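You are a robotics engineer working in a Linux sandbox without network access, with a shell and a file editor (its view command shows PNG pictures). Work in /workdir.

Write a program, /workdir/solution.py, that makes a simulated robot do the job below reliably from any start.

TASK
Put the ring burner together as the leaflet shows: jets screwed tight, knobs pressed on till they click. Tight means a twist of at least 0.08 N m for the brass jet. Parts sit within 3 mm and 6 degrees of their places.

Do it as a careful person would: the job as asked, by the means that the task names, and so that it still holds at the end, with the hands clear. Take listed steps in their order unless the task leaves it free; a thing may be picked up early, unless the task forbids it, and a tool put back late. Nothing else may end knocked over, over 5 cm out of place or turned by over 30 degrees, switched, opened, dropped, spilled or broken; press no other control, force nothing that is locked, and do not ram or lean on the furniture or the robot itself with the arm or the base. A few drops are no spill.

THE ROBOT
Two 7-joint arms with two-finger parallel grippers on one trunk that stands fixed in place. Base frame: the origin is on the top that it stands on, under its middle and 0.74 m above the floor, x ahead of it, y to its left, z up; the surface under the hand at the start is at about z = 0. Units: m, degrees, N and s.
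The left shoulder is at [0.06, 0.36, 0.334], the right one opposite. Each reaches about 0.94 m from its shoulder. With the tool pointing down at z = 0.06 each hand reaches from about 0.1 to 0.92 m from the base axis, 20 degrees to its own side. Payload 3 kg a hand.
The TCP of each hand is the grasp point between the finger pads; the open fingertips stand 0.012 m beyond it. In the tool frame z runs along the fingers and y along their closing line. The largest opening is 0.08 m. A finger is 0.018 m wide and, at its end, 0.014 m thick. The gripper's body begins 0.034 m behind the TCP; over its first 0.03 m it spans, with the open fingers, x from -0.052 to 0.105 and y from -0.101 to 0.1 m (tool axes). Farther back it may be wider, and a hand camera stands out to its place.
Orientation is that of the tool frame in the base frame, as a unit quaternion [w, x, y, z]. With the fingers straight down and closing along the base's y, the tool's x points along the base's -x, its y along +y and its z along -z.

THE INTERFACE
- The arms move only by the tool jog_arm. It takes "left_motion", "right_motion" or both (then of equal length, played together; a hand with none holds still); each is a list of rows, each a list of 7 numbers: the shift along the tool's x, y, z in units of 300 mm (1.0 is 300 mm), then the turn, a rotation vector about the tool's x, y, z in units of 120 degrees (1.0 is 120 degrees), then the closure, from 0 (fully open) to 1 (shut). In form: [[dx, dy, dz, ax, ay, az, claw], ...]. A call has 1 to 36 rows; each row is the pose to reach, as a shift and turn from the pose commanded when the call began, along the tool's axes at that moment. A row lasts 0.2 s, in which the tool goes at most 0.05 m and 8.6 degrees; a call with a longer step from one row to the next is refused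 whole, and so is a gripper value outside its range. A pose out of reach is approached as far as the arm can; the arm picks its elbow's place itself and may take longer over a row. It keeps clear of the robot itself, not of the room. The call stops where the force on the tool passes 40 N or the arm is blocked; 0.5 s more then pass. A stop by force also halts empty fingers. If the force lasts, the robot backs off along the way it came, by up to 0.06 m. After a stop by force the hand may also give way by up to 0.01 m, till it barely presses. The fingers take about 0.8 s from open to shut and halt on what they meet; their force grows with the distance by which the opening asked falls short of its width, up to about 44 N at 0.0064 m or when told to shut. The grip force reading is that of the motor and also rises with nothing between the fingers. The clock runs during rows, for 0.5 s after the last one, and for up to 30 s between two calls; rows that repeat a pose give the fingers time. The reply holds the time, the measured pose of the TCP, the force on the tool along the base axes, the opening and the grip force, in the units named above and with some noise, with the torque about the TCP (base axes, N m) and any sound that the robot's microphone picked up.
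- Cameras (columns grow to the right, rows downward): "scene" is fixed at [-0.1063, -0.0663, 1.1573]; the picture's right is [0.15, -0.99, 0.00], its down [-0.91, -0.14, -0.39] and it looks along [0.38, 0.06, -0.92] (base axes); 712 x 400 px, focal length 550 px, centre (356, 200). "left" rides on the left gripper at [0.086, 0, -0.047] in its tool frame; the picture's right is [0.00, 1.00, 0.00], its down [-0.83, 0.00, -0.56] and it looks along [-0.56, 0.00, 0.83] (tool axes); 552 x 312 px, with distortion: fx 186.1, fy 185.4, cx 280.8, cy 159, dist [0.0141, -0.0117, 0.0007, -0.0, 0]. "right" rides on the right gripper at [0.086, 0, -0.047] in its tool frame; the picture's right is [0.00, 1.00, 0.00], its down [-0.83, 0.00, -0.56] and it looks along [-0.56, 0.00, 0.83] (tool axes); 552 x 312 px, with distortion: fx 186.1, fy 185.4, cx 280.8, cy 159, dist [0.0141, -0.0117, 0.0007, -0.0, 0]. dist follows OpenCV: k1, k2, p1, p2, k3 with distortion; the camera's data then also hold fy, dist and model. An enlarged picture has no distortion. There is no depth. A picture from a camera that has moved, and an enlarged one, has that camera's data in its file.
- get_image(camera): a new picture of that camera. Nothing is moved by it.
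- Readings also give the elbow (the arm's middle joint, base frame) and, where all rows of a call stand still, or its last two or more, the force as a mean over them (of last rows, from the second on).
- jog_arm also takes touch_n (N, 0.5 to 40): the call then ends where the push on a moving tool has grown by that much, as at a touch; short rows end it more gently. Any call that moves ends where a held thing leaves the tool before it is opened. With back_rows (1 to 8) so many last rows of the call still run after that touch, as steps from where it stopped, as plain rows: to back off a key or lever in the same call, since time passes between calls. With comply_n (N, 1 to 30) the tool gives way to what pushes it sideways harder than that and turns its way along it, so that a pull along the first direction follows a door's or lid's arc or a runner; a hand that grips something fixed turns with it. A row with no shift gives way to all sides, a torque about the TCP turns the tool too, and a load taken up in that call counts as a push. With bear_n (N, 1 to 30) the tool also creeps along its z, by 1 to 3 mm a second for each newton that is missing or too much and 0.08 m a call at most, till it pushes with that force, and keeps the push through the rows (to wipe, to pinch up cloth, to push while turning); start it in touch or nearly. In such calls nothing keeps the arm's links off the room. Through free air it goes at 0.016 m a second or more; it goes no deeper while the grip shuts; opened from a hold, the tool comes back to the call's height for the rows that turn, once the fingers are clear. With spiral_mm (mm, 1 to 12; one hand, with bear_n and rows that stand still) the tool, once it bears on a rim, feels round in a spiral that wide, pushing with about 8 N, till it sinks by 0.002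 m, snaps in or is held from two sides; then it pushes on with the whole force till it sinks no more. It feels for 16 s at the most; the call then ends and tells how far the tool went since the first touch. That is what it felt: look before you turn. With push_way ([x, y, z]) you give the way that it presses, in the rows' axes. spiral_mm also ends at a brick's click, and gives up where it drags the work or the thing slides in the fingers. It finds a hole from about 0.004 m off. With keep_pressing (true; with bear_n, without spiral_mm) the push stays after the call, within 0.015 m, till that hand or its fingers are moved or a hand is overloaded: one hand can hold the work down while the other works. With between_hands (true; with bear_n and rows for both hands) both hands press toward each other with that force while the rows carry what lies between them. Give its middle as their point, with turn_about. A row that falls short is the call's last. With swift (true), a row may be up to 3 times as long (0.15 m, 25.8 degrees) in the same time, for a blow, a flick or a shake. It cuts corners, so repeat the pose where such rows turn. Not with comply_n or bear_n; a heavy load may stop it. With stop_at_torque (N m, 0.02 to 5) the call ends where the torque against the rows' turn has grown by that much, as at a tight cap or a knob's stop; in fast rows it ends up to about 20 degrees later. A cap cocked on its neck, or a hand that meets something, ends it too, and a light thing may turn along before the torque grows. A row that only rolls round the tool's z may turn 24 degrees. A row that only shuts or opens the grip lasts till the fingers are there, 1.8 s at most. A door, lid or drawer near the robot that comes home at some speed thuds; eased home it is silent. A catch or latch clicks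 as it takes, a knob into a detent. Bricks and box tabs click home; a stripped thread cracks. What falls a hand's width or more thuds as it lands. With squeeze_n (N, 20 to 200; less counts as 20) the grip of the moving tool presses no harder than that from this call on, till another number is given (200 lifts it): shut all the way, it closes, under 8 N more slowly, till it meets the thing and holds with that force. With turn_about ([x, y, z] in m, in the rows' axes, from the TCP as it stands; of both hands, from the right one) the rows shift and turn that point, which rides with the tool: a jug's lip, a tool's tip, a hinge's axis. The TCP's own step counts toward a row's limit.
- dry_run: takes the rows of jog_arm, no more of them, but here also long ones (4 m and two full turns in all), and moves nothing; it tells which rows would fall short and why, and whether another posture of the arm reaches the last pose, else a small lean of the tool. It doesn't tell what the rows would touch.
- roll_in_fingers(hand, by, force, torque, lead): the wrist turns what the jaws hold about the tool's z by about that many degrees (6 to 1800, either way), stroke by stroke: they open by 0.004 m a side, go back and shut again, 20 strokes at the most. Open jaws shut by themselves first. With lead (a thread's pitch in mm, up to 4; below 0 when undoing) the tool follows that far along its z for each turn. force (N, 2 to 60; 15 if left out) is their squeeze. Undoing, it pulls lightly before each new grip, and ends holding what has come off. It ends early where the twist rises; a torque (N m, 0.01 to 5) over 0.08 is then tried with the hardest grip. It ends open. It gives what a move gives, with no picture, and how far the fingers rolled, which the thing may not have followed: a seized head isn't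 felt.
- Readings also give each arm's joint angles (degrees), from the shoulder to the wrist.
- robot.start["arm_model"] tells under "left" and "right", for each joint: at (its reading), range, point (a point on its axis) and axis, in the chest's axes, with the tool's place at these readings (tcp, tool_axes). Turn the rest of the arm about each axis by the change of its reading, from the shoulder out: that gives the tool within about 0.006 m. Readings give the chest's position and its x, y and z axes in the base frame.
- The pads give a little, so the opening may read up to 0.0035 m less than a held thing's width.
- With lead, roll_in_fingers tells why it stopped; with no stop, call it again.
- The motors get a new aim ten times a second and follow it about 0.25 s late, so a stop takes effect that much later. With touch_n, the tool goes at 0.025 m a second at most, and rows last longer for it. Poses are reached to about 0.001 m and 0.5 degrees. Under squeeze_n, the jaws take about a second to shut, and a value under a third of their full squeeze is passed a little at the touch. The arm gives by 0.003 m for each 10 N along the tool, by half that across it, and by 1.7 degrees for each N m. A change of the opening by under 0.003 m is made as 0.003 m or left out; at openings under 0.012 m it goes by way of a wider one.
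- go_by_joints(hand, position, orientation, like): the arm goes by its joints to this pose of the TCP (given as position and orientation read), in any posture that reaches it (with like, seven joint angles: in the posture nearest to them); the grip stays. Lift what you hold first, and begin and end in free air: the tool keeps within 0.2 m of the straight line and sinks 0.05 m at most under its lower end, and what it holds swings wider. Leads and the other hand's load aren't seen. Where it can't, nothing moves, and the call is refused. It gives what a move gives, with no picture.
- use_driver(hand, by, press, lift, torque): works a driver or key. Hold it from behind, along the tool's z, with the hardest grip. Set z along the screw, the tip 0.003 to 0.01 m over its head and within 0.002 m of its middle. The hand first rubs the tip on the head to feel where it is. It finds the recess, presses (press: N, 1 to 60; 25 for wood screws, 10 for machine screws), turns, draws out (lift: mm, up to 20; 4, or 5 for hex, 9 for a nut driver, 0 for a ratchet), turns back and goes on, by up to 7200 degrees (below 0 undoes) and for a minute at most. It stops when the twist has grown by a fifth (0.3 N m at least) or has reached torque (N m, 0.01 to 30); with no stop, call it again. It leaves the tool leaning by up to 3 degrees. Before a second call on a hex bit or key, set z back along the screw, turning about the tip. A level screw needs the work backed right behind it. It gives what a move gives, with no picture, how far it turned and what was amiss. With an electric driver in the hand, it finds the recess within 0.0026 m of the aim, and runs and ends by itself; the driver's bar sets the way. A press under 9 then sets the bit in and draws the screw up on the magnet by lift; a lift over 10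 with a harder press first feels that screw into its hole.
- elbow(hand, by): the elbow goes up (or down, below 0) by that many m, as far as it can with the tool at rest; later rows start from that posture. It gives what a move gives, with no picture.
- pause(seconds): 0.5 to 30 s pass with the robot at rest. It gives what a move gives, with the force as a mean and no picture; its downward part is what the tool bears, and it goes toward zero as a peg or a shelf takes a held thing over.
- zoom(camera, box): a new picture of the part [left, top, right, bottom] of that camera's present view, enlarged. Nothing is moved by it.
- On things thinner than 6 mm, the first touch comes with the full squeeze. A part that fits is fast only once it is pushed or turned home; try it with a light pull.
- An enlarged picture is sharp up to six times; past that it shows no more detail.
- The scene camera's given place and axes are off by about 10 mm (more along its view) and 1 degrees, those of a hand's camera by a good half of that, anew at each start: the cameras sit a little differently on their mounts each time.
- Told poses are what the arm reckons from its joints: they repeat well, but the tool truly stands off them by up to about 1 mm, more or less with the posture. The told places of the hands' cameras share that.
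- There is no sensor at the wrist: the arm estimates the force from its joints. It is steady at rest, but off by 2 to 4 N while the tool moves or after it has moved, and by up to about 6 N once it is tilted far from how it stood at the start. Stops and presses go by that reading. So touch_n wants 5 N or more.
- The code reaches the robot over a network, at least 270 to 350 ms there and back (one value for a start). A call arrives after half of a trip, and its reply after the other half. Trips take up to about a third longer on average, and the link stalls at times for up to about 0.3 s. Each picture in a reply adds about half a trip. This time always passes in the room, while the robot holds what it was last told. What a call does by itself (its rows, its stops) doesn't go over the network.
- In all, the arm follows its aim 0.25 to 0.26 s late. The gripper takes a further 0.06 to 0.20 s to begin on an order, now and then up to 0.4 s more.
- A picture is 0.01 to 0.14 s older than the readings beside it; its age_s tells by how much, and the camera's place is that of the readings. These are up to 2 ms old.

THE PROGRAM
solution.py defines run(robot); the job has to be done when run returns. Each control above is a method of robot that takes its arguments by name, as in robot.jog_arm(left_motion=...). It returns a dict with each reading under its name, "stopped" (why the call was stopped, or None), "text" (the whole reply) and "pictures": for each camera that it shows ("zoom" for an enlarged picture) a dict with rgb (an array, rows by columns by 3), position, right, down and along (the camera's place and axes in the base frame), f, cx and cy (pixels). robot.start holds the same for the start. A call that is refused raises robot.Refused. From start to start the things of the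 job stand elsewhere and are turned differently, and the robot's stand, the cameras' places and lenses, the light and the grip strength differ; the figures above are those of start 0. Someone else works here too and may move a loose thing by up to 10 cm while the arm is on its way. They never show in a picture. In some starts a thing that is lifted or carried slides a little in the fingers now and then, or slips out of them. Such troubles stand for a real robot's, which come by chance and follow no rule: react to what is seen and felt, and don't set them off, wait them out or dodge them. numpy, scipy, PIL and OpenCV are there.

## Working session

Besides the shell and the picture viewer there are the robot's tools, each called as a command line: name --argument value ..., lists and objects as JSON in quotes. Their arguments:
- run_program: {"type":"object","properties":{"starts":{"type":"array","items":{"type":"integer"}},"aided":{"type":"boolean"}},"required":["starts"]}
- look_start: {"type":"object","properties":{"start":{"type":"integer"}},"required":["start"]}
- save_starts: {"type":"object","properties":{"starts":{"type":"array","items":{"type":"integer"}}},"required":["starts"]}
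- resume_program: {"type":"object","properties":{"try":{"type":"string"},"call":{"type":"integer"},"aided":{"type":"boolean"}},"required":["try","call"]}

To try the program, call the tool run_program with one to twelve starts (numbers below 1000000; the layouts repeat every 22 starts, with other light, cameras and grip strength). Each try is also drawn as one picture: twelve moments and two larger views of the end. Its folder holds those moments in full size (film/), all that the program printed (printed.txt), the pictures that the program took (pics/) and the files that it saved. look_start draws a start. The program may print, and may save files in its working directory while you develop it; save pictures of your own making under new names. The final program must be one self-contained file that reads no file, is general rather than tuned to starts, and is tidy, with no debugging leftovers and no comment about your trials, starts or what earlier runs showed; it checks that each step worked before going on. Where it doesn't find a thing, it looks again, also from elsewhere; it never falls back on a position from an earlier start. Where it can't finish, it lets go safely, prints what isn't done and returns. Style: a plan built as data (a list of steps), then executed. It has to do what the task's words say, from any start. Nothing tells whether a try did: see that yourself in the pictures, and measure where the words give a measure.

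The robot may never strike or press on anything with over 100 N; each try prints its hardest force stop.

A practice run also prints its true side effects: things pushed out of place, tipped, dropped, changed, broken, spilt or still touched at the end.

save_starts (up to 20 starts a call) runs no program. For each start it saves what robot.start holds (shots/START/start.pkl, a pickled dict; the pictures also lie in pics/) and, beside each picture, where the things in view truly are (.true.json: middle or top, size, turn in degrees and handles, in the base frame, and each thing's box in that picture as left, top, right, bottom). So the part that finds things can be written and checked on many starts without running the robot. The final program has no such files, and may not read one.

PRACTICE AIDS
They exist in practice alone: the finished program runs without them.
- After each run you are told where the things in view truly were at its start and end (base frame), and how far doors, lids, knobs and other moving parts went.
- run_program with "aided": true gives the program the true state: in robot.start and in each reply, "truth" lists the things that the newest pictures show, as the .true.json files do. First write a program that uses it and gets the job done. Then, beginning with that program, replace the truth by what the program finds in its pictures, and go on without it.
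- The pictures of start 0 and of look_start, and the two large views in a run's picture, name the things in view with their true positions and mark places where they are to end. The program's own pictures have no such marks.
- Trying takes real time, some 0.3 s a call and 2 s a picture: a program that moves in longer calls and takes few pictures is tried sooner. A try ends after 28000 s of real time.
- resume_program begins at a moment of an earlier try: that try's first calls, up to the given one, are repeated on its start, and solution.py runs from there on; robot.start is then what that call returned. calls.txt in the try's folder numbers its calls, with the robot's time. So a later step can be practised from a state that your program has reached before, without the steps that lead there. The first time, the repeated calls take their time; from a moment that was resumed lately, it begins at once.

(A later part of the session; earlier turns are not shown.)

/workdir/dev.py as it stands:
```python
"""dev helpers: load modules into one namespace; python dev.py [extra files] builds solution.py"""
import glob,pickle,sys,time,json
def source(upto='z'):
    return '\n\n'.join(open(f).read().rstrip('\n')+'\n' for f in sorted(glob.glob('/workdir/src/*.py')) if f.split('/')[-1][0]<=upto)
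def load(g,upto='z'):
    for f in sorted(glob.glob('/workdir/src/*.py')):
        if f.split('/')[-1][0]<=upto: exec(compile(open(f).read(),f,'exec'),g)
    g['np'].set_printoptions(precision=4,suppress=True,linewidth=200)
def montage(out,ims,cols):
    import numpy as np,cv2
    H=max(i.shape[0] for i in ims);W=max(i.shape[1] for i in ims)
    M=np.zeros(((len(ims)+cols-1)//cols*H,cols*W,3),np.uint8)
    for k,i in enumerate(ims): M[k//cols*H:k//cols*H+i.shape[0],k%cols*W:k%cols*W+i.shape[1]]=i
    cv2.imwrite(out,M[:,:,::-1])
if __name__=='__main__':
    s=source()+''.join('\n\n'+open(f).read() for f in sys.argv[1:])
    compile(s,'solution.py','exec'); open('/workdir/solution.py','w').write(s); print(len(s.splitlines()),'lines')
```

```bash
cd /workdir && cat src/h_moves.py src/j_plan.py
```

```text
# ---------------------------------------------------------------- choosing grips and ways

HOVER = 55 * MM
TABLE = np.stack(np.meshgrid(np.arange(0.04, 0.72, CELL), np.arange(-0.84, 0.76, CELL)), -1).reshape(-1, 2)
ANY_LEAN = [lean for lean in range(-175, 181, 5) if abs(lean) <= 70 or lean % 15 == 0]
UPRIGHT, LYING = 0, 90
# The tool comes to the hover pose in the posture q and goes on to the final pose with its fingers at the gap.
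# The part, so wide between the pads, has the pose held_at in the tool's frame.
Move = namedtuple("Move", "cost arm q hover final gap width held_at")


def nudged(move, final):
    """The move with a slightly different final pose, or None where that is far from its own."""
    if close(final, move.final, 8, 6):
        return move._replace(final=final, hover=shifted(final, move.hover[:3, 3] - move.final[:3, 3]))
    return None


def varied(options, count):
    """So many of the first moves, leaving out those that are much like an earlier one."""
    given = []
    for move in options:
        if not any(move.arm is other.arm and np.abs(move.q - other.q).max() < 0.6 for other in given):
            given.append(move)
            yield move
            if len(given) == count:
                return


def grip_poses(grip):
    """Tool poses in a part's frame, the same once the closing fingers have turned the part into line, and their costs."""
    found = []
    for tip, lean, degrees, side, skew in itertools.product(*grip[1:-1]):
        height, lined_up = tip + 6 * abs(np.cos(np.radians(lean))) + 9 * abs(np.sin(np.radians(lean))), 90 * round(skew / 90)
        T = mm(R=turn(Z, degrees)) @ mm(0, side, height, turn(Y, 180 + lean)) @ mm(z=-6)
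        found.append((T @ mm(R=turn(Z, skew)), T @ mm(R=turn(Z, lined_up)),
                      abs(lean) / 15 + 1.5 * grip.tips.index(tip) + abs(skew - lined_up) / 5))
    return map(np.array, zip(*found))


def hand_costs(poses, gap, bodies, own=(), least=0.7):
    """What it costs that the hand comes near things at these poses; infinite where it touches them or its own part."""
    fingers, costs = finger_points(gap), np.zeros(len(poses))
    tips = fingers[:, 2] > 7 * MM
    for points, needed, ample in (fingers[tips], least, 0.7), (PALM.skin(10 * MM), 3, 15), (fingers[~tips], least, 5):
        for chunk in np.array_split(np.flatnonzero(np.isfinite(costs)), len(poses) // 200 + 1):
            if len(chunk):
                placed = apply(poses[chunk], points)
                room = np.minimum(clearance(placed, bodies), placed[..., 2].min(1)) / MM
                free = np.minimum(room, clearance(placed, own) / MM) > needed
                costs[chunk] += np.where(free, 3 * np.maximum(1 - room / ample, 0), np.inf)
    return costs


def moves(room, arms, finals, backs, costs, gap, width, holds):
    """Moves that reach the cheaper final poses from their hover poses (so far back), the best first."""
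    order, hovers = np.argsort(costs)[:min(720, np.isfinite(costs).sum())], shifted(finals, backs)
    holds, found = np.broadcast_to(holds, finals.shape), {arm: [] for arm in arms}
    for arm, first in itertools.product(arms, range(0, len(order), 72)):
        if len(found[arm]) > 5:
            continue
        chosen = order[first:first + 72]
        q, strains = room.postures(arm, finals[chosen])
        q, good = room.follow(arm, q, hovers[chosen])
        places = hovers[chosen, :3, 3]
        rises, outward = np.maximum(TRAVEL_HEIGHT - places[:, 2:], 0), unit((places - arm.links.shoulder) * (1, 1, 0))
        good &= np.isfinite(strains) & np.any(
            [room.follow(arm, q, shifted(hovers[chosen], rises * (Z + lean * outward)))[1] for lean in (0, 0.7)], axis=0)
        for index, posture, strain in zip(chosen[good], q[good], strains[good]):
            way = np.abs(posture - arm.q).max()
            cost = costs[index] + strain + min(2.0, 3 * way) + 0.15 * way
            cost += 6 * sum(move.arm is arm and close(move.final, finals[index], 25, 20) for move in room.shunned)
            found[arm].append(Move(cost, arm, posture, hovers[index], finals[index], gap, width, holds[index]))
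    return sorted(itertools.chain(*found.values()), key=lambda move: move.cost)


def picks(room, kind, T, grip, bodies, price=lambda held_at: 0.0):
    """Moves that bring the open fingers round a part at T; the price of a hold says how well it serves later."""
    poses, lined_up, costs = grip_poses(grip)
    centred = T @ poses
    possible = (centred[:, 2, 2] < -0.3) & (np.abs(centred[:, 2, 1]) < (0.45 if abs(T[2, 2]) > 0.7 else 0.15))
    costs = costs[possible] + 4 * np.abs(centred[possible, 2, 1])
    lifts = np.array([0, 1.5, 3, 4.5][:2 if T[2, 2] > 0.99 else 4])
    centred, lined_up = (np.vstack([shifted(T @ column[possible], lift * MM * Z) for lift in lifts])
                         for column in (poses, lined_up))
    holds = np.linalg.inv(lined_up) @ T
    costs = (costs + lifts[:, None]).ravel() + [price(held_at) for held_at in holds]
    centred, holds, costs = (column[np.isfinite(costs)] for column in (centred, holds, costs))
    for rank, (margin, sweep) in enumerate(grip.openings if len(costs) else ()):
        finals, gap = centred @ mm(y=sweep), (grip.width + 2 * (margin + abs(sweep))) * MM
        total = costs + 2 * rank + hand_costs(finals, gap, bodies, [(kind.shape, T)])
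        if sweep:
            total += hand_costs(finals, grip.width * MM, bodies)
            total[np.abs(headroom(kind.shape, finals @ holds, bodies) - headroom(kind.shape, T, bodies)) > MM] = np.inf
        yield from moves(room, room.arms, finals, -HOVER * finals[:, :3, 2], total, gap, grip.width * MM, holds)


def seating_costs(kind, finals, gap, bodies, least=-1.2):
    return hand_costs(shifted(finals, kind.stop * MM * Z), gap, bodies, least=least)


def seatings(room, arm, kind, held_at, width, seat, bodies):
    """Moves that put a held part on its seat."""
    if angle(held_at[:3, 2], -Z) > max(abs(lean) for grip in kind.grips for lean in grip.leans) + 5:
        return []
    finals = np.array([seat @ mm(R=turn(Z, degrees)) @ inverse(held_at) for degrees in kind.turns])
    gap, back = width + kind.slack * MM, (kind.entry + 22) * MM * Z
    return moves(room, [arm], finals, back, seating_costs(kind, finals, gap, bodies), gap, width, held_at)


def righting(kind, held_at, aim):
    """The tool's tilt that sets a held part down nearest to the aimed tilt, and how far it stays off it."""
    hand = np.vstack([finger_corners(0), PALM.creases[0]])
    tilts = np.arange(-70, 71, 2.5)
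    ups = np.c_[np.sin(np.radians(tilts)), np.zeros(len(tilts)), -np.cos(np.radians(tilts))]
    needed = np.where(hand[:, 2] > 0, 0.8 * MM, 6 * MM)
    drops = (ups @ apply(held_at, kind.shape.creases[0][::5]).T).min(1) - (ups @ hand.T - needed).min(1)
    misses = np.abs(np.degrees(np.arccos(np.clip(ups @ held_at[:3, 2], -1, 1))) - aim)
    misses = np.where(drops > 0, 200 + 10 * drops / MM, misses)
    best = np.argmin(misses + np.abs(tilts) / 10)
    return tilts[best], misses[best]


def free_spots(room, shape, near, bodies):
    """Level places on the board or the table with room around them, spread out, the nearest first."""
    spots = floors(TABLE[(TABLE[:, 0] > 0.16) & (TABLE[:, 0] < 0.52) & (np.abs(TABLE[:, 1]) < 0.66)], bodies)
    spots = spots[spots[:, 2] < BOARD_TOP + 2 * MM]
    ring = circle(shape.radius + 10 * MM, 0, 10 * MM)[0]
    under = clearance((spots[:, None] + ring - 2 * MM * Z)[..., None, :], [(BOARD, room.board)]) < 0
    level = under.all(1) | (spots[:, 2] < 2 * MM) & ~under.any(1)
    around = np.vstack([circle(radius * shape.radius, z * MM, 10 * MM)[0] for z in (15, 60) for radius in (0.1, 0.5, 1)])
    others = [body for body in bodies if body[0] is not BOARD]
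    chosen = []
    for spot in sorted(spots[level & (clearance(spots[:, None] + around, others) > 22 * MM)],
                       key=lambda spot: np.linalg.norm(spot - near)):
        if len(chosen) < 14 and all(np.linalg.norm(spot - other) > 35 * MM + 5 * MM * len(chosen) for other in chosen):
            chosen.append(spot)
    return chosen


def set_downs(room, arm, kind, held_at, width, tilt, spot, bodies):
    """Moves that put a held part down on the spot, with the tool at that tilt."""
    finals = np.array([resting(kind.shape, pointing_down(yaw, tilt) @ held_at[:3, :3], spot) @ inverse(held_at)
                       for yaw in range(0, 360, 20)])
    gap = width + 12 * MM
    finals = shifted(finals, max(spot[2] + MM - apply(finals[0], finger_points(gap))[:, 2].min(), 0) * Z)
    return moves(room, [arm], finals, 30 * MM * Z, hand_costs(finals, gap, bodies), gap, width, held_at)


def come_to_rest(kind, T, aim):
    """The pose that a part takes when it is let go at T, close to the aimed tilt."""
    R = swing(T[:3, 2], Z if aim == UPRIGHT else T[:3, 2] * (1, 1, 0)) @ T[:3, :3]
    ground = np.r_[apply(T, kind.shape.middle)[:2], apply(T, kind.shape.creases[0])[:, 2].min()]
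    return turned_right(kind, resting(kind.shape, R, ground), [], [])


class Planner:
    """Chooses how a part gets to its seat: straight from where it lies, or by way of setting it down anew."""

    def __init__(self, room, kind, seat, bodies):
        self.room, self.kind, self.seat, self.bodies = room, kind, seat, bodies + room.barred
        self.onward, self.handy = {}, {}

    def can_come(self, move):
        """Whether the empty hand gets to the move."""
        return Passage(self.room, move.arm, self.bodies, move.gap).route(Room.parked(move.arm), move.q) is not None

    def can_carry(self, q, move):
        """Whether the loaded hand gets from the posture q to the move."""
        passage = Passage(self.room, move.arm, self.bodies, move.width, self.kind, move.held_at)
        return passage.route(passage.raised(q), move.q) is not None

    def seating(self, arm, q, held_at, width):
        """The best move that takes the held part from the posture q to its seat, or None."""
        options = seatings(self.room, arm, self.kind, held_at, width, self.seat, self.bodies)
        return next((move for move in options[:2] + options[2::3][:3] if self.can_carry(q, move)), None)

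    def seating_cost(self, move):
        axes = move.held_at[:3, 2:].round(3).ravel(), move.held_at[:3, 0].round(1) * (self.kind.turns != ALL_ROUND)
        key = (move.arm, *np.concatenate(axes))
        if key not in self.onward:
            options = seatings(self.room, move.arm, self.kind, move.held_at, move.width, self.seat, self.bodies)
            self.onward[key] = options[0].cost if options else np.inf
        return self.onward[key]

    def direct(self, T):
        """The best move that takes the part at T in a hold in which it can be seated, or None."""
        best = None
        for rank, grip in enumerate(self.kind.grips):
            bound = best.cost - 1 if best else np.inf
            if bound < 6 + 3 * rank:
                break
            options = [move._replace(cost=move.cost + 2 * rank + self.seating_cost(move) / 2)
                       for move in itertools.islice(picks(self.room, self.kind, T, grip, self.bodies), 40)]
            options = sorted((move for move in options if move.cost < bound), key=lambda move: move.cost)
            best = next((move for move in varied(options, 4)
                         if self.can_come(move) and self.seating(move.arm, move.q, move.held_at, move.width)), best)
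        return best

    def righting_picks(self, T, aim):
        """Moves that take the part at T in a hold in which it can be set down at the aimed tilt."""

        def price(held_at):
            miss = righting(self.kind, held_at, aim)[1]
            return miss / 5 if miss < self.kind.steady - 4 else np.inf

        usual, length = self.kind.grips[0], 2 * self.kind.shape.middle[2] / MM
        grips = [usual]
        if self.kind.sway == ANY_SWAY:
            sweep = (FULL_GAP / MM - usual.width) / 2 - 2.5
            grips = [usual._replace(leans=ANY_LEAN)]
            grips += [grips[0]._replace(openings=[(2.5, share * sweep) for share in (-0.5, 0.5, -1, 1)])]
        if aim == LYING:
            grips[1:1] = [usual._replace(leans=(-90, 90), skews=(-30, -15, 15, 30), openings=((9, 0),)),
                          Grip(length, (length / 2 - 9,), (-90, 90), skews=(75, 90, 105), openings=((7, 0),))]
        for grip in grips:
            yield from varied(picks(self.room, self.kind, T, grip, self.bodies, price), 4)

    @cached_property
    def spots(self):
        return free_spots(self.room, self.kind.shape, self.seat[:3, 3], self.bodies)

    def is_handy(self, T, aim):
        """Whether a part that was set down at T at the aimed tilt can be taken on from there."""
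        key = tuple(T[:3, 2:].round(2).ravel())
        if key not in self.handy:
            self.handy[key] = self.direct(T) if aim == UPRIGHT else self.indirect(T, [UPRIGHT])
        return self.handy[key] is not None

    def put_down(self, arm, q, held_at, width, aim, anyhow=False):
        """The best move from the posture q that sets the part down at the aimed tilt in a handy place, or anyhow."""
        tilt, miss = righting(self.kind, held_at, aim)
        if miss >= self.kind.steady and not anyhow:
            return None
        options = [move._replace(cost=move.cost + 0.2 * rank + 2 * choice) for rank, spot in enumerate(self.spots)
                   for choice, move in enumerate(varied(
                       set_downs(self.room, arm, self.kind, held_at, width, tilt, spot, self.bodies), 2))]
        handy = (move for move in sorted(options, key=lambda move: move.cost)
                 if anyhow or self.is_handy(come_to_rest(self.kind, move.final @ held_at, aim), aim))
        return next((move for move in itertools.islice(handy, 4) if self.can_carry(q, move)), None)

    def parking(self, arm, anyhow):
        """The best move that sets the arm's part down, upright if its hold allows that, and the aimed tilt."""
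        upright = righting(self.kind, arm.held_at, UPRIGHT)[1] < self.kind.steady
        for aim, forced in [(UPRIGHT if upright else LYING, False)] + anyhow * [(UPRIGHT, True)]:
            if move := self.put_down(arm, arm.q, arm.held_at, arm.held_width, aim, forced):
                return move, aim
        return None, None

    def indirect(self, T, aims=(UPRIGHT, LYING)):
        """The best move that takes the part at T so that it can be set down in a handier way, or None."""
        for aim in aims if self.kind.sway == ANY_SWAY and T[2, 2] < 0.7 else [UPRIGHT]:
            for move in self.righting_picks(T, aim):
                if self.can_come(move) and self.put_down(move.arm, move.q, move.held_at, move.width, aim):
                    return move._replace(cost=move.cost + 10 + aim)
        return None
# ---------------------------------------------------------------- the plan (lengths in mm, angles in degrees)

ALL_ROUND = tuple(range(0, 360, 15))
# A family of grips: the width between the pads, how far over the part's foot the fingertips may end, how far the tool
# may lean off the part's axis, the turns about that axis at which it may come, how far off the axis, its own turns, and
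# its openings: the room that an open finger leaves, and how far the closing fingers sweep the part along.
Grip = namedtuple("Grip", "width tips leans approaches sides skews openings",
                  defaults=((0,), ALL_ROUND, (0,), (0,), ((5, 0), (2.5, 0))))


def leaning(width, tips, approaches=ALL_ROUND):
    return tuple(Grip(width, tips, leans, approaches) for leans in ((0,), (-15, 15), (-30, 30)))


@dataclass(frozen=True, eq=False)
class Kind:
    name: str
    shape: Shape
    colour: str
    grips: tuple                        # the better ones first
    entry: float                        # the height over its seat at which it begins to meet its mates
    turns: tuple = ALL_ROUND            # the turns about its axis at which it sits right
    stop: float = 0                     # the height over its seat below which the hand can't follow it
    slack: float = 7                    # how far the fingers open to let it go there
    steady: float = 26                  # set down within this tilt, it comes to rest the right way
    sway: float = ANY_SWAY              # how far it may tilt on the way
    reversible: bool = False
    attitudes: tuple = SMALL_ATTITUDES


RING = dict(grips=(Grip(45, (5,), sides=(-68, 68)),), slack=3.5, sway=8, attitudes=RING_ATTITUDES)
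KINDS = {kind.name: kind for kind in [
    Kind("flame ring", FLAME_RING, "brass", entry=6, stop=2, **RING),
    Kind("flame cap", CAP, "brass", (Grip(56, (5.5,)),), entry=5, stop=1.5, slack=3),
    Kind("collar", COLLAR, "copper", leaning(43.6, (2, 7, 11)), entry=60, stop=17, reversible=True),
    Kind("knob", KNOB, "red", leaning(33.5, (2, 6, 10)), entry=12),
    Kind("jet", JET, "brass", (Grip(17, (2,)),), entry=8.5),
    Kind("burner ring", BURNER_RING, "grey", entry=7.5, turns=(0, 180), **RING),
    Kind("tube", TUBE, "grey", leaning(36, (30, 18, 8)), entry=32),
    Kind("cup", CUP, "grey", leaning(56, (2, 7, 10)), entry=7.5),
    Kind("pan support", SUPPORT, "black", (*leaning(10, (66,), (180,)), Grip(10, (66,), (0, -15, 15), (0,)),
                                           Grip(21, (36,), (-65, -55, -45, 45, 55, 65), (90, 270))),
         entry=27, turns=(0,), steady=0, attitudes=FLAT_ATTITUDES)]}

# A step fastens a part of a kind on its seat in the frame, where it rests on the parts of the steps named as mates.
Step = namedtuple("Step", "name kind seat mates fasten")


def build_plan():
    studs = dict(zip(("middle", "right", "left"), STUDS))
    rows = [(f"{side} jet", "jet", mm(*at, 28), (), Job.screw) for side, at in studs.items()]
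    rows += [(f"{side} tube", "tube", mm(*at, 20), (), Job.set_in) for side, at in studs.items()]
    rows += [(f"{side} collar", "collar", mm(*at, 23), (f"{side} tube",), Job.slip_over) for side, at in studs.items()]
    rows += [("cup", "cup", mm(z=75.4), ("middle tube",), Job.set_in),
             ("burner ring", "burner ring", mm(z=75.4), ("right tube", "left tube"), Job.set_in),
             ("flame ring", "flame ring", mm(z=87.4), ("burner ring",), Job.set_in),
             ("flame cap", "flame cap", mm(z=87.7), ("cup",), Job.set_in)]
    rows += [(f"pan support {number}", "pan support", at @ mm(z=35), (), Job.set_in)
             for number, at in enumerate(SOCKETS, 1)]
    rows += [(f"{side} knob", "knob", mm(*at, 36), (), Job.press) for side, at in zip(("right", "left"), STEMS)]
    return [Step(name, KINDS[kind], seat, mates, fasten) for name, kind, seat, mates, fasten in rows]


def run(robot):
    plan = build_plan()
    job = Job(robot, plan)
    try:
        for step in plan:
            job.carry_out(step)
    except Setback as setback:
        print(f"Stopped: {setback}.")
    job.withdraw()
    undone = [step.name for step in plan if step.name not in job.done]
    print(f"Not done: {', '.join(undone)}." if undone else "The burner is put together.")
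```

```bash
cd /workdir && cat src/i_job.py
```

```text
# ---------------------------------------------------------------- doing the job

ATTEMPTS = 8
# Camera points for each arm, round by round, from which the whole table is looked over.
SURVEYS = [([(0.31, y, 0.38) for y in (0.48, 0.24, 0.0)], [(0.31, y, 0.38) for y in (-0.64, -0.42, -0.2)]),
           ([(0.42, y, 0.36) for y in (0.56, 0.34, 0.12)], [(0.42, y, 0.36) for y in (-0.54, -0.32, -0.1)]),
           ([(0.24, y, 0.36) for y in (0.6, 0.1, -0.14)], [(0.24, y, 0.36) for y in (-0.6, -0.1, 0.14)])]
# Camera points in the frame's axes (mm) from which each camera is calibrated, and what they must take in.
CALIBRATION_EYES = [(-170, 0, 190), (-60, -130, 190), (-60, 130, 190), (60, 0, 210), (-60, 0, 230)]
CALIBRATION_SIGHTS = [(0, -85, 30), (0, 85, 30), (-155, -45, 40), (-155, 45, 40), (15, 0, 30)]


class Job:
    def __init__(self, robot, plan):
        self.room, self.plan = Room(robot), {step.name: step for step in plan}
        self.done = {}
        self.surveys = itertools.cycle(SURVEYS)
        self.latest = None

    def seat(self, step):
        return self.room.frame @ step.seat

    def planner(self, kind, *left_out):
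        """A planner for the next step that needs a part of that kind."""
        step = next(step for step in self.plan.values() if step.kind is kind and step.name not in self.done)
        return Planner(self.room, kind, self.seat(step), self.room.bodies(*left_out))

    # ------------------------------------------------------------ looking

    def sweep(self, arm, eyes):
        views = []
        for eye in eyes:
            try:
                self.room.station(arm, np.array(eye), [(x, eye[1] + y, 0) for x in (0.09, 0.6) for y in (-0.2, 0.2)])
            except Setback as setback:
                print(f"A view is left out: {setback}.")
                continue
            views += [arm.look([(x + a, eye[1] + y + b, BOARD_TOP) for a in (-0.14, 0.14) for b in (-0.12, 0.12)], 0)
                      for x in (0.21, 0.47) for y in (-0.1, 0.1)]
        return views

    def calibrate_cameras(self):
        frames, sights = [], apply(self.room.frame, np.array(CALIBRATION_SIGHTS) * MM)
        for arm in self.room.arms[::-1]:
            views = []
            for eye in CALIBRATION_EYES:
                self.room.station(arm, apply(self.room.frame, np.array(eye) * MM), sights)
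                views.append(arm.look(sights, 0))
            frames.append(calibrate(arm, views, self.room.frame))
        self.room.board = self.room.frame = blend(*frames, [0.5])[0]

    def explain_known(self, views, *left_out):
        room = self.room
        for view in views:
            for shape, T in room.fixtures[1:] + [(LEAFLET, room.board)] + view.hand:
                view.explain(shape, T, list(view.colours))
            view.explain(BOARD, room.board)
            view.explain(FRAME, room.frame, ["black"])
            view.explain(FITTINGS, room.frame, ["brass"])
        for thing in room.things:
            if thing.T is not None and thing not in left_out:
                explain(views, thing.kind, thing.T)

    def follow_frame(self, views):
        """Finds a frame that has been shifted, with all that is fitted to it; tells whether it had been."""
        room, views = self.room, showing(views, FRAME, self.room.frame)[:6]
        starts = [shifted(room.frame @ mm(R=turn(Z, yaw)), (*step, 0))
                  for yaw in range(-20, 21, 4) for step in 50 * MM * square(2) if np.hypot(*step) < 0.12]
        slid = sorted((slide(FRAME, T, views, 27 * MM) for T in starts if views), key=lambda pair: -pair[1])
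        options = [(max(1.25 * agreement(FRAME, room.frame, views)[0], 0.15), room.frame)]
        for T in [room.frame] + [T for T, _ in slid[:4]]:
            T = fit(FRAME, T, views, certainty((5, 5, 0.01), (0.01, 0.01, 3)), reaches=(6, 4, 2.5, 1.5, 0.9, 0.5))[0]
            options.append((agreement(FRAME, T, views)[0], T))
        T = max(options, key=lambda option: option[0])[1]
        if close(T, room.frame, 2.5, 0.8):
            return False
        for thing in self.done.values():
            thing.T = T @ inverse(room.frame) @ thing.T
        room.frame = T
        return True

    def take_stock(self):
        """Looks over the table until the frame and all parts that aren't fitted yet are found."""
        room, views = self.room, []
        missing = Counter(step.kind for step in self.plan.values() if step.name not in self.done)
        for survey in itertools.islice(self.surveys, len(SURVEYS)):
            fresh = [view for arm, eyes in zip(room.arms, survey) for view in self.sweep(arm, eyes)]
            if room.frame is None:
                room.board = room.frame = find_frame(fresh)
                if room.frame is None:
                    continue
                self.calibrate_cameras()
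            elif not views:
                self.follow_frame(fresh)
            if not views:
                room.things = list(self.done.values())
            self.explain_known(fresh)
            views += fresh
            for kind in filter(missing.get, KINDS.values()):
                for T in search(kind, missing[kind], views, TABLE, room.bodies()):
                    room.things.append(Thing(kind, T))
                    missing[kind] -= 1
                    if kind.shape is SUPPORT and T[2, 2] > 0.95 and not self.done:
                        room.holders.append(resting(HOLDER, swing(T[:3, 2], Z) @ T[:3, :3], np.r_[T[:2, 3], BOARD_TOP]))
            if not any(missing.values()):
                return

    def find(self, arm, thing, border, reach):
        """Looks for a loose part within so many cells of where it was; tells whether it is there."""
        view = arm.look(apply(thing.T, thing.kind.shape.creases[0]), border * MM)
        self.explain_known([view], thing)
        places = apply(thing.T, thing.kind.shape.middle)[:2] + CELL * square(reach)
        for thing.T in search(thing.kind, 1, [view], places, self.room.bodies(thing), thing.T):
            return True
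        return False

    def spot(self, arm, thing):
        """Finds a loose part afresh: from where the hand is, else from higher up."""
        if self.find(arm, thing, 12, 1) or self.find(arm, thing, 90, 5):
            return
        ground = thing.T[:3, 3] * (1, 1, 0)
        for aside in (-0.05, 0, 0.3), (0.05, 0.06, 0.28), (0.14, -0.05, 0.28):
            with suppress(Setback):
                self.room.station(arm, ground + aside, ground + np.c_[0.13 * square(1), np.zeros(9)])
                if self.find(arm, thing, 120, 6):
                    return
        thing.T = None
        raise Setback(f"the {thing.kind.name} is not where it was")

    def measure_held(self, arm):
        """Finds how the held part sits in the fingers; it counts as unmoved unless the picture says otherwise."""
        shape, expected, axes = arm.held.kind.shape, arm.T @ arm.held_at, arm.T[:3, :3]
        views = [arm.look(apply(expected, shape.creases[0]), 15 * MM)]
        T = fit(shape, expected, views, certainty((0.6, 0.6, 0.5), 1, axes), reaches=(2, 1.2, 0.7, 0.4))[0]
        options = [(max(1.15 * agreement(shape, T, views)[0], 0.15), T)]
        for slid, swung in itertools.product((0, 6), (0, -15, 15)):
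            start = shifted(turned(expected, turn(axes[:, 1], swung), arm.T[:3, 3]), -slid * MM * Z)
            T = fit(shape, start, views, certainty((3, 0.6, 3), (2, 6, 1), axes), reaches=(5, 3, 2, 1.2, 0.7, 0.4))[0]
            options.append((agreement(shape, T, views)[0], T))
        arm.held_at = inverse(arm.T) @ max(options, key=lambda option: option[0])[1]

    def make_sure_of_frame(self, arm):
        """Looks at the whole frame from higher up, and comes back unless it has been shifted."""
        here = arm.aim
        self.room.rise(arm)
        if self.follow_frame([arm.look(apply(self.room.frame, FRAME.creases[0][::20]), 60 * MM)]):
            raise Setback("the frame has been shifted")
        arm.glide(here, 15 * MM)

    def measure_seat(self, arm, step):
        """Finds the step's seat from close by."""
        room, seat = self.room, self.seat(step)
        views = [arm.look(apply(seat, step.kind.shape.creases[0]), border * MM) for border in (15, 90)]
        load = [(arm.held.kind.shape, arm.T @ arm.held_at)] if arm.held else []
        frame = fit(FRAME, room.frame, views, certainty(1, 0.15), room.bodies(FRAME) + load)[0]
        if agreement(FRAME, frame, views[1:], room.bodies(FRAME) + load)[0] < 0.3:
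            self.make_sure_of_frame(arm)
        shifts = []
        for name in filter(self.done.get, step.mates):
            mate, due = self.done[name], frame @ self.plan[name].seat
            T = fit(mate.kind.shape, pose(due[:3, 3], mate.T[:3, :3]), views, certainty((1, 1, 0.3), 0.2),
                    room.bodies(mate) + load)[0]
            shifts.append(T[:3, 3] - due[:3, 3])
        return shifted(pose((frame @ step.seat)[:3, 3], seat[:3, :3]), np.mean(shifts, axis=0) if shifts else 0)

    # ------------------------------------------------------------ handling

    def loose(self, kind=None):
        return [thing for thing in self.room.things
                if kind in (None, thing.kind) and not thing.fitted and thing.T is not None]

    def taking(self, things):
        """The best move that takes one of the things on its way to a seat, and that thing."""
        for way in Planner.direct, Planner.indirect:
            options = [(way(self.planner(thing.kind, thing), thing.T), thing) for thing in things]
            if any(move for move, _ in options):
                return min(options, key=lambda option: option[0].cost if option[0] else np.inf)
        return None, None

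    def in_the_way(self, things):
        """A loose part that can be taken, and without which one of the things could."""
        for thing in things:
            others = sorted(self.loose(), key=lambda other: clearance(apply(thing.T, thing.kind.shape.skin()),
                                                                      [(other.kind.shape, other.T)]))
            for other in [other for other in others if other not in things][:3]:
                planner = self.planner(thing.kind, thing, other)
                if (planner.direct(thing.T) or planner.indirect(thing.T)) and self.taking([other])[0]:
                    return other
        return None

    def choose(self, step):
        """The part to take next for the step, and the move that takes it."""
        if any(thing.T is None for thing in self.room.things) or not self.loose(step.kind):
            self.take_stock()
        things = self.loose(step.kind)
        if not things:
            raise Setback(f"no {step.kind.name} was found")
        things = [thing for thing in things if self.off_seat(step, thing.T)[0] < 25] or things
        move, thing = self.taking(things)
        if move is None and (other := self.in_the_way(things)):
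            move, thing = self.taking([other])
        if move is None:
            things[0].T = None
            raise Setback(f"the fingers can't get at a {step.kind.name}")
        return move, thing

    def off_seat(self, step, T):
        """How many mm a part at T is beside its seat and over it."""
        way = (T[:3, 3] - self.seat(step)[:3, 3]) / MM
        return np.hypot(*way[:2]), way[2]

    def approach(self, move):
        self.latest = move
        if not close(move.arm.T, move.hover, 15, 12):
            self.room.travel(move.arm, move.q, None if move.arm.held else move.gap)

    def followed(self, move, thing, before):
        """The move taken along with a part that is seen close to where it was thought to be, or None."""
        middle = apply(before, thing.kind.shape.middle)
        R = swing(before[:3, 2], thing.T[:3, 2]) if thing.kind.turns == ALL_ROUND else thing.T[:3, :3] @ before[:3, :3].T
        final = shifted(turned(move.final, R, middle), apply(thing.T, thing.kind.shape.middle) - middle)
        clear = np.isfinite(hand_costs(final[None], move.gap, self.room.bodies(thing), least=0)[0])
        return nudged(move, final) if clear else None

    def pick(self, step):
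        """Closes a hand on the handiest part for the step, and gives its arm."""
        move, thing = self.choose(step)
        for _ in range(6):
            before = thing.T
            self.approach(move)
            self.spot(move.arm, thing)
            if followed := self.followed(move, thing, before):
                self.approach(followed)
                self.grasp(followed, thing)
                return move.arm
            move = self.taking([thing])[0]
            if move is None:
                raise Setback(f"the fingers can't get at that {thing.kind.name}")
        raise Setback(f"the {thing.kind.name} is not seen the same way twice")

    def grasp(self, move, thing):
        arm = move.arm
        if abs(arm.gap - move.gap) > 2 * MM:
            arm.set_gap(move.gap)
        arm.glide(move.hover)
        arrived = arm.can_reach(move.final) and arm.creep(move.final)
        if arrived:
            arm.set_gap(0)
        if not arrived or not move.width - 5 * MM < arm.gap < move.width + np.clip(move.gap - move.width - 7 * MM, 2.5 * MM, 8 * MM):
            arm.set_gap(move.gap)
            arm.glide(move.hover, 10 * MM)
            raise Setback(f"the fingers did not get round the {thing.kind.name}")
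        miss = apply(inverse(move.final), arm.T[:3, 3]) * (1, 0, 1)
        arm.held, arm.held_at, arm.held_width = thing, shifted(move.held_at, -miss), move.width
        thing.T = None

    def lift(self, arm):
        arm.glide(shifted(arm.aim, 35 * MM * Z), 10 * MM)

    def let_go(self, arm, gap):
        """Opens the fingers and draws the hand back."""
        thing, arm.held = arm.held, None
        thing.T = arm.T @ arm.held_at
        arm.set_gap(gap)
        clear = shifted(arm.T, -22 * MM * arm.T[:3, 2])
        arm.jog(between(arm.aim, clear, 6 * MM))
        with suppress(Shortfall):
            arm.glide(shifted(clear, max(40, thing.kind.entry - thing.kind.stop + 10) * MM * Z), 15 * MM)

    def set_down(self, arm, anyhow=True):
        """Puts the held part on a free spot, upright if it can, and looks how it has come to rest."""
        thing, skin = arm.held, arm.held.kind.shape.skin()
        self.measure_held(arm)
        move, aim = self.planner(thing.kind).parking(arm, anyhow)
        if move is None:
            raise Setback(f"there is no place to set the {thing.kind.name} down")
        self.approach(move)
        floor = apply(move.final @ move.held_at, skin)[:, 2].min()
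        self.measure_held(arm)
        final = shifted(move.final, (floor - apply(move.final @ arm.held_at, skin)[:, 2].min()) * Z)
        if arm.creep(shifted(final, 3 * MM * Z)):
            arm.creep(shifted(final, -0.3 * MM * Z), MM)
        self.let_go(arm, move.gap)
        thing.T = come_to_rest(thing.kind, thing.T, aim)
        self.spot(arm, thing)

    def seating(self, arm):
        return self.planner(arm.held.kind).seating(arm, arm.q, arm.held_at, arm.held_width)

    def bring(self, arm, step):
        """Carries the held part to just over its seat; gives the move that seats it, or None where none does."""
        move = self.seating(arm)
        for _ in range(4):
            if move is None:
                return None
            self.approach(move)
            self.measure_held(arm)
            move = nudged(move, move.final @ move.held_at @ inverse(arm.held_at))
            if move and np.isfinite(seating_costs(step.kind, move.final[None], move.gap, self.room.bodies(), -2.5)[0]):
                correction = self.measure_seat(arm, step)[:3, 3] - self.seat(step)[:3, 3]
                move = move._replace(final=shifted(move.final, correction))
                arm.glide(shifted(move.hover, correction))
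                if not arm.can_reach(move.final):
                    raise Setback(f"the {arm.name} arm can't reach the seat of the {step.name}")
                above = shifted(move.final, (step.kind.entry + 3) * MM * Z)
                arm.glide(above, 8 * MM)
                arm.trim(above)
                return move
            move = self.seating(arm)
        raise Setback(f"the {step.kind.name} does not keep still in the fingers")

    # ------------------------------------------------------------ fastening

    @staticmethod
    def short_of(arm, move):
        return (arm.T[2, 3] - move.final[2, 3]) / MM

    def lower(self, arm, step, move, depth):
        """Lowers the held part until it rests at most so many mm over its seat, feeling for the way in if need be."""
        for options in {}, {}, {"spiral_mm": 3}, {"spiral_mm": 5}:
            arm.bear(-Z, 10, 1 if options else 1.2 + max(self.short_of(arm, move), 0) / 12, **options)
            if self.short_of(arm, move) <= depth:
                return
        raise Setback(f"the {step.name} stays {self.short_of(arm, move):.0f} mm over its seat")

    def set_in(self, arm, step, move):
        self.lower(arm, step, move, step.kind.stop + 2)
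        self.let_go(arm, move.gap)

    def slip_over(self, arm, step, move):
        end = shifted(move.final, step.kind.stop * MM * Z)
        arm.creep(shifted(move.final, (step.kind.entry - 12) * MM * Z), 2 * MM)
        if self.short_of(arm, move) > step.kind.entry - 10 or not arm.creep(end):
            self.lower(arm, step, move, step.kind.stop + 8)
        self.let_go(arm, move.gap)

    def screw(self, arm, step, move):
        self.lower(arm, step, move, 6.8)
        thing, tight = arm.held, False
        thing.T, arm.held = self.room.frame @ step.seat, None
        for _ in range(3):
            if not tight:
                reply = arm.call("roll_in_fingers", hand=arm.name, by=1800, force=15, torque=0.12, lead=1.0)
                tight = "rose to the torque" in reply["text"]
        arm.held = thing
        self.let_go(arm, max(arm.gap, move.gap))
        if not tight:
            raise Setback(f"the {step.name} did not come tight")

    def press(self, arm, step, move):
        thing = arm.held
        self.lower(arm, step, move, step.kind.entry - 2)
        for force in 20, 30, 30:
            if not thing.clicked:
                arm.bear(-Z, force, 2)
        if not thing.clicked:
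            arm.jog(between(arm.aim, shifted(arm.aim, -5 * MM * Z), 0.5 * MM))
        arm.bear(-Z, 6, 2)
        self.let_go(arm, move.gap)
        if not thing.clicked:
            raise Setback(f"the {step.name} did not click")

    def sits(self, step, thing, seat, views):
        """Whether the views show the part on its seat; it counts as seated unless it clearly looks otherwise."""
        shape, bodies = step.kind.shape, self.room.bodies(thing)
        seated = pose(seat[:3, 3], swing(thing.T[:3, 2], seat[:3, 2]) @ thing.T[:3, :3])
        T = fit(shape, seated, views, certainty((0.5, 0.5, 0.2), (0.5, 0.5, 2)), bodies)[0]
        options = [(1.3 * agreement(shape, T, views, bodies)[0], T)]
        for height in np.arange(0, step.kind.entry + 4, 5):
            T = fit(shape, shifted(seated, height * MM * Z), views, certainty((0.7, 0.7, 3), 3), bodies)[0]
            options.append((agreement(shape, T, views, bodies)[0], T))
        share, thing.T = max(options, key=lambda option: option[0])
        return share > 0.2 and close(thing.T, seated, 2.8, 180) and angle(thing.T[:3, 2], Z) < 5

    def check(self, arm, step, thing):
        """Looks whether the part sits on its seat, in doubt also from elsewhere."""
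        seat, views = self.measure_seat(arm, step), []
        points = apply(seat, step.kind.shape.creases[0])
        for aside in None, (-0.13, 0, 0.17), (0, -0.13 * np.sign(seat[1, 3]), 0.17):
            if aside:
                self.room.station(arm, seat[:3, 3] + aside, points[::20])
            views.append(arm.look(points, 15 * MM))
            if self.sits(step, thing, seat, views[-2:]):
                thing.fitted, self.done[step.name] = True, thing
                return
        raise Setback(f"the {step.name} does not sit right")

    # ------------------------------------------------------------ one step

    def holding(self):
        return next((arm for arm in self.room.arms if arm.held), None)

    def begun(self, arm, step):
        """The move that goes on with a part which was taken where it already sits in its mates, or None."""
        T = arm.T @ arm.held_at
        beside, over = self.off_seat(step, T)
        if arm.held.kind is step.kind and beside < 5 and over < step.kind.entry and angle(T[:3, 2], Z) < 5:
            return self.latest._replace(final=shifted(arm.T, -over * MM * Z))
        return None

    def fit_part(self, step):
        for _ in range(6):
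            arm, move = self.holding(), None
            if arm is None:
                arm = self.pick(step)
                if not (move := self.begun(arm, step)):
                    self.lift(arm)
            thing = arm.held
            if thing.kind is step.kind and (move := move or self.bring(arm, step)):
                step.fasten(self, arm, step, move)
                return self.check(arm, step, thing)
            self.set_down(arm)
        raise Setback(f"the {step.kind.name} can't be got into a grip that seats it")

    def carry_out(self, step):
        self.room.shunned.clear()
        for attempt in range(ATTEMPTS):
            try:
                if self.holding() and attempt % 3 == 2:
                    self.room.rise(self.holding())
                    self.set_down(self.holding(), anyhow=False)
                self.fit_part(step)
                return print(f"The {step.name} is in place.")
            except Setback as setback:
                print(f"The {step.name} needs another go: {setback}.")
                self.room.shunned += [self.latest] if self.latest else []
        raise Setback(f"the {step.name} could not be fitted")

    def withdraw(self):
        """Puts down whatever is still held and takes the hands up."""
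        for _ in range(3):
            try:
                for arm in self.room.arms:
                    if arm.held:
                        self.room.rise(arm)
                        self.set_down(arm)
                    self.room.rise(arm)
                return
            except Setback as setback:
                print(f"Withdrawing needs another go: {setback}.")
                self.room.shunned += [self.latest] if self.latest else []
```

```bash
cd /workdir && cat lg sec vw vdev.py; ls runs/018_start23 | head -20; grep -n "slipped\|take_stock\|thud" runs/018_start23/log.txt | head -30; cat runs/018_start23/printed.txt | tail -30
```

```text
#!/bin/bash
# lg run start from to : compact log
awk -v a=${3:-0} -v b=${4:-99999} '$1>=a && $1<=b' runs/$1_start$2/log.txt | sed 's/ *\(left\|right\) joints allow[^]]*\]//; s/(the readings are from after the stop); the commanded pose is now the measured one//; s/stopped (\(left\|right\) hand): //g; s/head pan[^]]*\]//; s/  */ /g; s/^ //' | grep -v '> taking\|> measure\|> spot' | cut -c1-${W:-190}
#!/bin/bash
# sec run start "step name" [maxlines] [skip]: log of a step
W=${W:-170} ./lg $1 $2 | awk -v n="$3" '/> fit_part/{on=index($0,n)} on' | tail -n +${5:-1} | head -${4:-60}
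#!/usr/bin/env python
# vw run start:n start:n ...  (n = call numbers, or a tag)
exec(open('/workdir/vdev.py').read())
recs=[]
for a in sys.argv[2:]:
    if ':' not in a: continue
    s,w=a.split(':'); recs+=[r for r in records(sys.argv[1],int(s)) if str(r['n']) in w.split(',') or r['tag'] in w.split(',')]
sheet(recs[:12],'/workdir/tmp/v.png',2 if len(recs)<5 else 3,plain='plain' in sys.argv)
import sys; sys.path.insert(0,'/workdir')
import dev,pickle,time,types; dev.load(globals())
class Rb:
    class Refused(Exception): pass
def mkview(p,arms):
    p=dict(p); p['rgb']=cv2.imdecode(p['rgb'],1) if p['rgb'].ndim<3 else p['rgb']; a=arms[p['hand']]; a.T,a.q,a.gap=p['T'],p['q'],p['gap']
    v=View(p,a); v.rgb=p['rgb']; v.tag=p['tag']; v.p=p; return v
def survey(s,tags=None):
    d=pickle.load(open(f'/workdir/data/survey{s}.pkl','rb')); r=Rb(); r.start=d['start']; arms={h:Arm(r,h) for h in('left','right')}
    return r,arms,[mkview(p,arms) for p in d['log'] if tags is None or p['tag'] in tags],d['truth']
def bright(im,sc=1):
    im=(255*np.clip(im/np.percentile(im,99.5),0,1)**0.75).astype(np.uint8)
    return cv2.resize(im,None,fx=sc,fy=sc,interpolation=cv2.INTER_CUBIC) if sc!=1 else im
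def overlay(v,items,sc=2,bodies=()):
    im=bright(v.rgb,sc).copy()
    for sh,T,*c in items:
        p,t=sh.edges(apply(inverse(T),v.eye)); P=apply(T,p); P=P[v.sees(P,bodies)]; u=(v.project(P)+0.5)*sc-0.5
        for a in np.round(u).astype(int): im[a[1]:a[1]+1+(sc>2),a[0]:a[0]+1+(sc>2)]=c[0] if c else (0,255,0)
    return im
def crop(v,sh,T,size=300,extra=(),bodies=()):
    m=apply(T,sh.middle); c=v.project(m); r=sh.radius*v.scale(m)*1.25
    sc=int(max(1,min(6,round(size/2/r)))); im=overlay(v,[(sh,T),*extra],sc,bodies); c=(np.clip(c,0,v.size)*sc).astype(int)+size; im=cv2.copyMakeBorder(im,size,size,size,size,cv2.BORDER_CONSTANT)
    return im[c[1]-size//2:c[1]+size//2,c[0]-size//2:c[0]+size//2].copy()
def fy(tr): return [t for t in tr if t['name']=='burner frame'][0]['centre'][1]
def vec(T): return np.r_[T[:3,3]*1000,np.degrees(spin_vector(T[:3,:3]))].round(2)
def tune(make,par,free,obs,reaches=(1.5,1.0,0.7,0.5,0.4),sig=1.0):
    """obs: list of dict(views,T,prior,expected,bodies). refines named dims (mm) of make(**par)"""
    par=dict(par)
    def alledges(sh,eye):
        f=[(apply(s.at,p),t@s.at[:3,:3].T) for s in sh.solids+sh.bores for p,t in [s.creases(0.2*MM)]]
        return joined(f)
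    for reach in reaches:
        sh=make(**par); alts=[]
        for k in free:
            q=dict(par); q[k]+=0.05; alts.append(make(**q))
        base=alledges(sh,None); tb=cKDTree(np.c_[base[0],base[1]*2e-3])
        fine=[alledges(a,None) for a in alts]; trees=[cKDTree(np.c_[p,t*2e-3]) for p,t in fine]
        n=len(free); A=np.eye(n)/sig**2; B=np.zeros(n); rs=[]
        for o in obs:
            T,_=fit(sh,o['T'],o['views'],o['prior'],o.get('bodies',()),o.get('expected'),reaches=(reach,)); o['T']=T
            H=np.zeros((6+n,6+n)); g=np.zeros(6+n); H[:6,:6]=o['prior']
            if o.get('expected') is not None: g[:6]=-o['prior']@offset(sh,T,o['expected'])
            for v in o['views']:
                P,Tn=v.outline(sh,T,o.get('bodies',()))
                if len(P)<13: continue
                i,e,w,sl=v.matches(sh,T,(P,Tn),reach*MM); J=np.zeros((len(i),6+n)); J[:,:3]=sl; J[:,3:6]=np.cross((P[i]-sh.middle)@T[:3,:3].T,sl)
                eye=apply(inverse(T),v.eye); F=np.c_[P,Tn*2e-3]; oncrease=tb.query(F)[0]<0.25*MM
                for k,a in enumerate(alts):
                    j=trees[k].query(F)[1]; D=fine[k][0][j]-P; tt=fine[k][1][j]
                    if not oncrease.all():
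                        c=[(apply(s.at,p),t@s.at[:3,:3].T) for s in a.solids for p,t in s.contours(apply(s.back,eye),sh.step)]
                        if c:
                            cp,ct=joined(c); j=cKDTree(cp).query(P[~oncrease])[1]; D[~oncrease]=cp[j]-P[~oncrease]; tt[~oncrease]=ct[j]
                    D-=tt*np.sum(D*tt,1)[:,None]; D[np.linalg.norm(D,axis=1)>0.12*MM]=0
                    J[:,6+k]=np.sum((D[i]@T[:3,:3].T)*sl,1)/0.05
                H+=J.T@(J*w[:,None]); g+=J.T@(w*e); rs.append((np.sum(w*e**2),w.sum()))
            K=H[6:,:6]@np.linalg.inv(H[:6,:6]); A+=H[6:,6:]-K@H[:6,6:]; B+=g[6:]-K@g[:6]
        x=np.linalg.solve(A,B)*1.3
        for k,d in zip(free,x): par[k]=round(float(par[k]+d),2)
        rs=np.sum(rs,0); print(reach,'rms',round(np.sqrt(rs[0]/rs[1]),3),'w',round(rs[1]),' '.join(f'{k}={par[k]}' for k in free),flush=True)
    return par

def calibrated(s,tags=None):
    r,arms,V,tr=survey(s,tags); Fs={}
    for h,a in arms.items(): a.mount,Fs[h]=pickle.load(open(f'/workdir/data/mount{s}{h}.pkl','rb'))
    return r,arms,V,tr,Fs
def closeups():
    r,arms,V,tr,Fs=calibrated(0,['none']); out={}
    for run in ('006','009'):
        for p in pickle.load(open(f'/workdir/runs/{run}_start0/log.pkl','rb')):
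            if p['f']<200: continue
            p=dict(p,T=np.eye(4),q=Room.parked(arms[p['hand']])); out.setdefault(p['tag'],[]).append(mkview(p,arms))
    return out,Fs

import json,glob
def records(run,s):
    R=pickle.load(open(f'/workdir/runs/{run}_start{s}/views.pkl','rb'))
    for r in R: r['dir']=f'/workdir/runs/{run}_start{s}'; r['s']=s
    return R
def replay(r,back=0):
    """(job,arm,view) of a logged record; back: an earlier picture at the same pose"""
    rb=Rb(); rb.start=pickle.load(open(f'/workdir/data/survey{r["s"]%22}.pkl','rb'))['start']; job=Job(rb,build_plan()); room=job.room; arm=room.arms[r['hand']=='right']
    arm.T,arm.q,arm.gap,arm.mount=r['T'],r['q'],r['gap'],r['mount']; room.other(arm).q=r['oq']; room.frame=r['frame']; room.board=r.get('board',r['frame']); room.holders=r['holders']
    room.things=[Thing(KINDS[k],T,f) for k,T,f in r['things']]
    if r['held']: arm.held=Thing(KINDS[r['held'][0]],None); arm.held_at=r['held'][1]
    zs=[int(l.split()[0]) for l in open(r['dir']+'/calls.txt') if 'zoom' in l]; fs=sorted(glob.glob(r['dir']+'/pics/*_zoom.json'),key=lambda f:int(f.split('/')[-1].split('_')[0]))
    f=fs[sum(z<=r['n'] for z in zs)-1-back]; p=json.load(open(f)); p['rgb']=cv2.imread(f[:-4]+'png')[:,:,::-1].copy()
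    v=View(p,arm); v.rgb=p['rgb']; return job,arm,v
def sheet(recs,out,cols=3,sc=1,plain=False):
    ims=[]
    for r in recs:
        job,arm,v=replay(r,1 if r['tag']=='seat' else 0)
        im=overlay(v,[(KINDS[r['kind']].shape,r['pose'])] if r['pose'] is not None and not plain else [],sc).copy()
        cv2.putText(im,f"{r['s']}:{r['n']} {r['tag']} {r['kind']}",(4,14),0,0.5,(255,255,0)); ims.append(im)
    dev.montage(out,ims,cols)
def topdown(room,out,centre=(0.36,-0.1),half=0.7,extra=(),size=900):
    im=np.full((size,size,3),255,np.uint8); P=[]
    for sh,T in list(room.bodies())+list(extra):
        if sh is WALL: continue
        p=apply(T,sh.skin(4*MM if sh not in(BOARD,LEAFLET) else 12*MM)); P.append(p[(p[:,2]<0.25)&(p[:,2]>-0.001)])
    P=np.vstack(P); P=P[np.argsort(P[:,2])]; col=cv2.applyColorMap((np.clip(P[:,2]/0.14,0,1)*255).astype(np.uint8)[:,None],cv2.COLORMAP_JET)[:,0]
    uv=np.c_[(centre[1]-P[:,1])/half,(centre[0]-P[:,0])/half]*size/2+size/2
    for (u,v),c in zip(uv.astype(int),col): cv2.circle(im,(int(u),int(v)),max(1,int(0.002/half*size/2)),tuple(map(int,c)),-1)
    if out: cv2.imwrite(out,im)
    return im
calls.txt
film
film.png
log.txt
pics
printed.txt
solution.py
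views.pkl
2:   0    0.0  > take_stock
44:  75  116.5  < cpu take_stock 60
462: 379  898.9  ! the cup slipped out of the fingers
464: 379  898.9  > take_stock
480: 416  942.4  < cpu take_stock 46
683: 564 1235.2   . go_b r   (370.8 -443.3 279.1) t15 F [0, 1, 0] g0.0 q-7,-31,-12,155,4,66,-141 off229 stopped (right hand): the held thing left the tool; the commanded pose is now the measured one heard: thud stopped (right hand): the held thing left the tool; the commanded pose is now the measured one
684: 564 1235.2   ! the pan support slipped out of the fingers
685: 564 1235.2  ! the pan support slipped out of the fingers
687: 564 1235.2  > take_stock
721: 667 1413.2  < cpu take_stock 97
793: 717 1533.5  > take_stock
827: 820 1702.2  < cpu take_stock 85
831: 820 1702.2  > take_stock
864: 922 1906.5  < cpu take_stock 100
868: 922 1906.5  > take_stock
901:1024 2114.0  < cpu take_stock 101
905:1024 2114.0  > take_stock
938:1126 2318.6  < cpu take_stock 97
942:1126 2318.6  > take_stock
975:1228 2524.0  < cpu take_stock 97
979:1228 2524.0  > take_stock
1012:1330 2729.7  < cpu take_stock 96
1016:1330 2729.7  > take_stock
1049:1432 2939.7  < cpu take_stock 105
1053:1432 2939.7  > take_stock
1086:1534 3146.8  < cpu take_stock 102
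The middle tube is in place.
The right tube is in place.
The left tube is in place.
The middle collar is in place.
The right collar is in place.
The left collar is in place.
The cup needs another go: the cup slipped out of the fingers.
The cup is in place.
The burner ring is in place.
The flame ring is in place.
The flame cap is in place.
The pan support 1 is in place.
The pan support 2 needs another go: the pan support slipped out of the fingers.
The pan support 2 is in place.
The pan support 3 is in place.
The pan support 4 needs another go: no pan support was found.
The pan support 4 needs another go: no pan support was found.
The pan support 4 needs another go: no pan support was found.
The pan support 4 needs another go: no pan support was found.
The pan support 4 needs another go: no pan support was found.
The pan support 4 needs another go: no pan support was found.
The pan support 4 needs another go: no pan support was found.
The pan support 4 needs another go: no pan support was found.
GIVEN UP pan support 4 the pan support 4 could not be fitted
The right knob is in place.
The left knob needs another go: the fingers did not get round the knob.
The left knob needs another go: the fingers did not get round the knob.
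The left knob is in place.
Not done: pan support 4.
real 4975 cpu 1128 sim 3453 calls 1665
```

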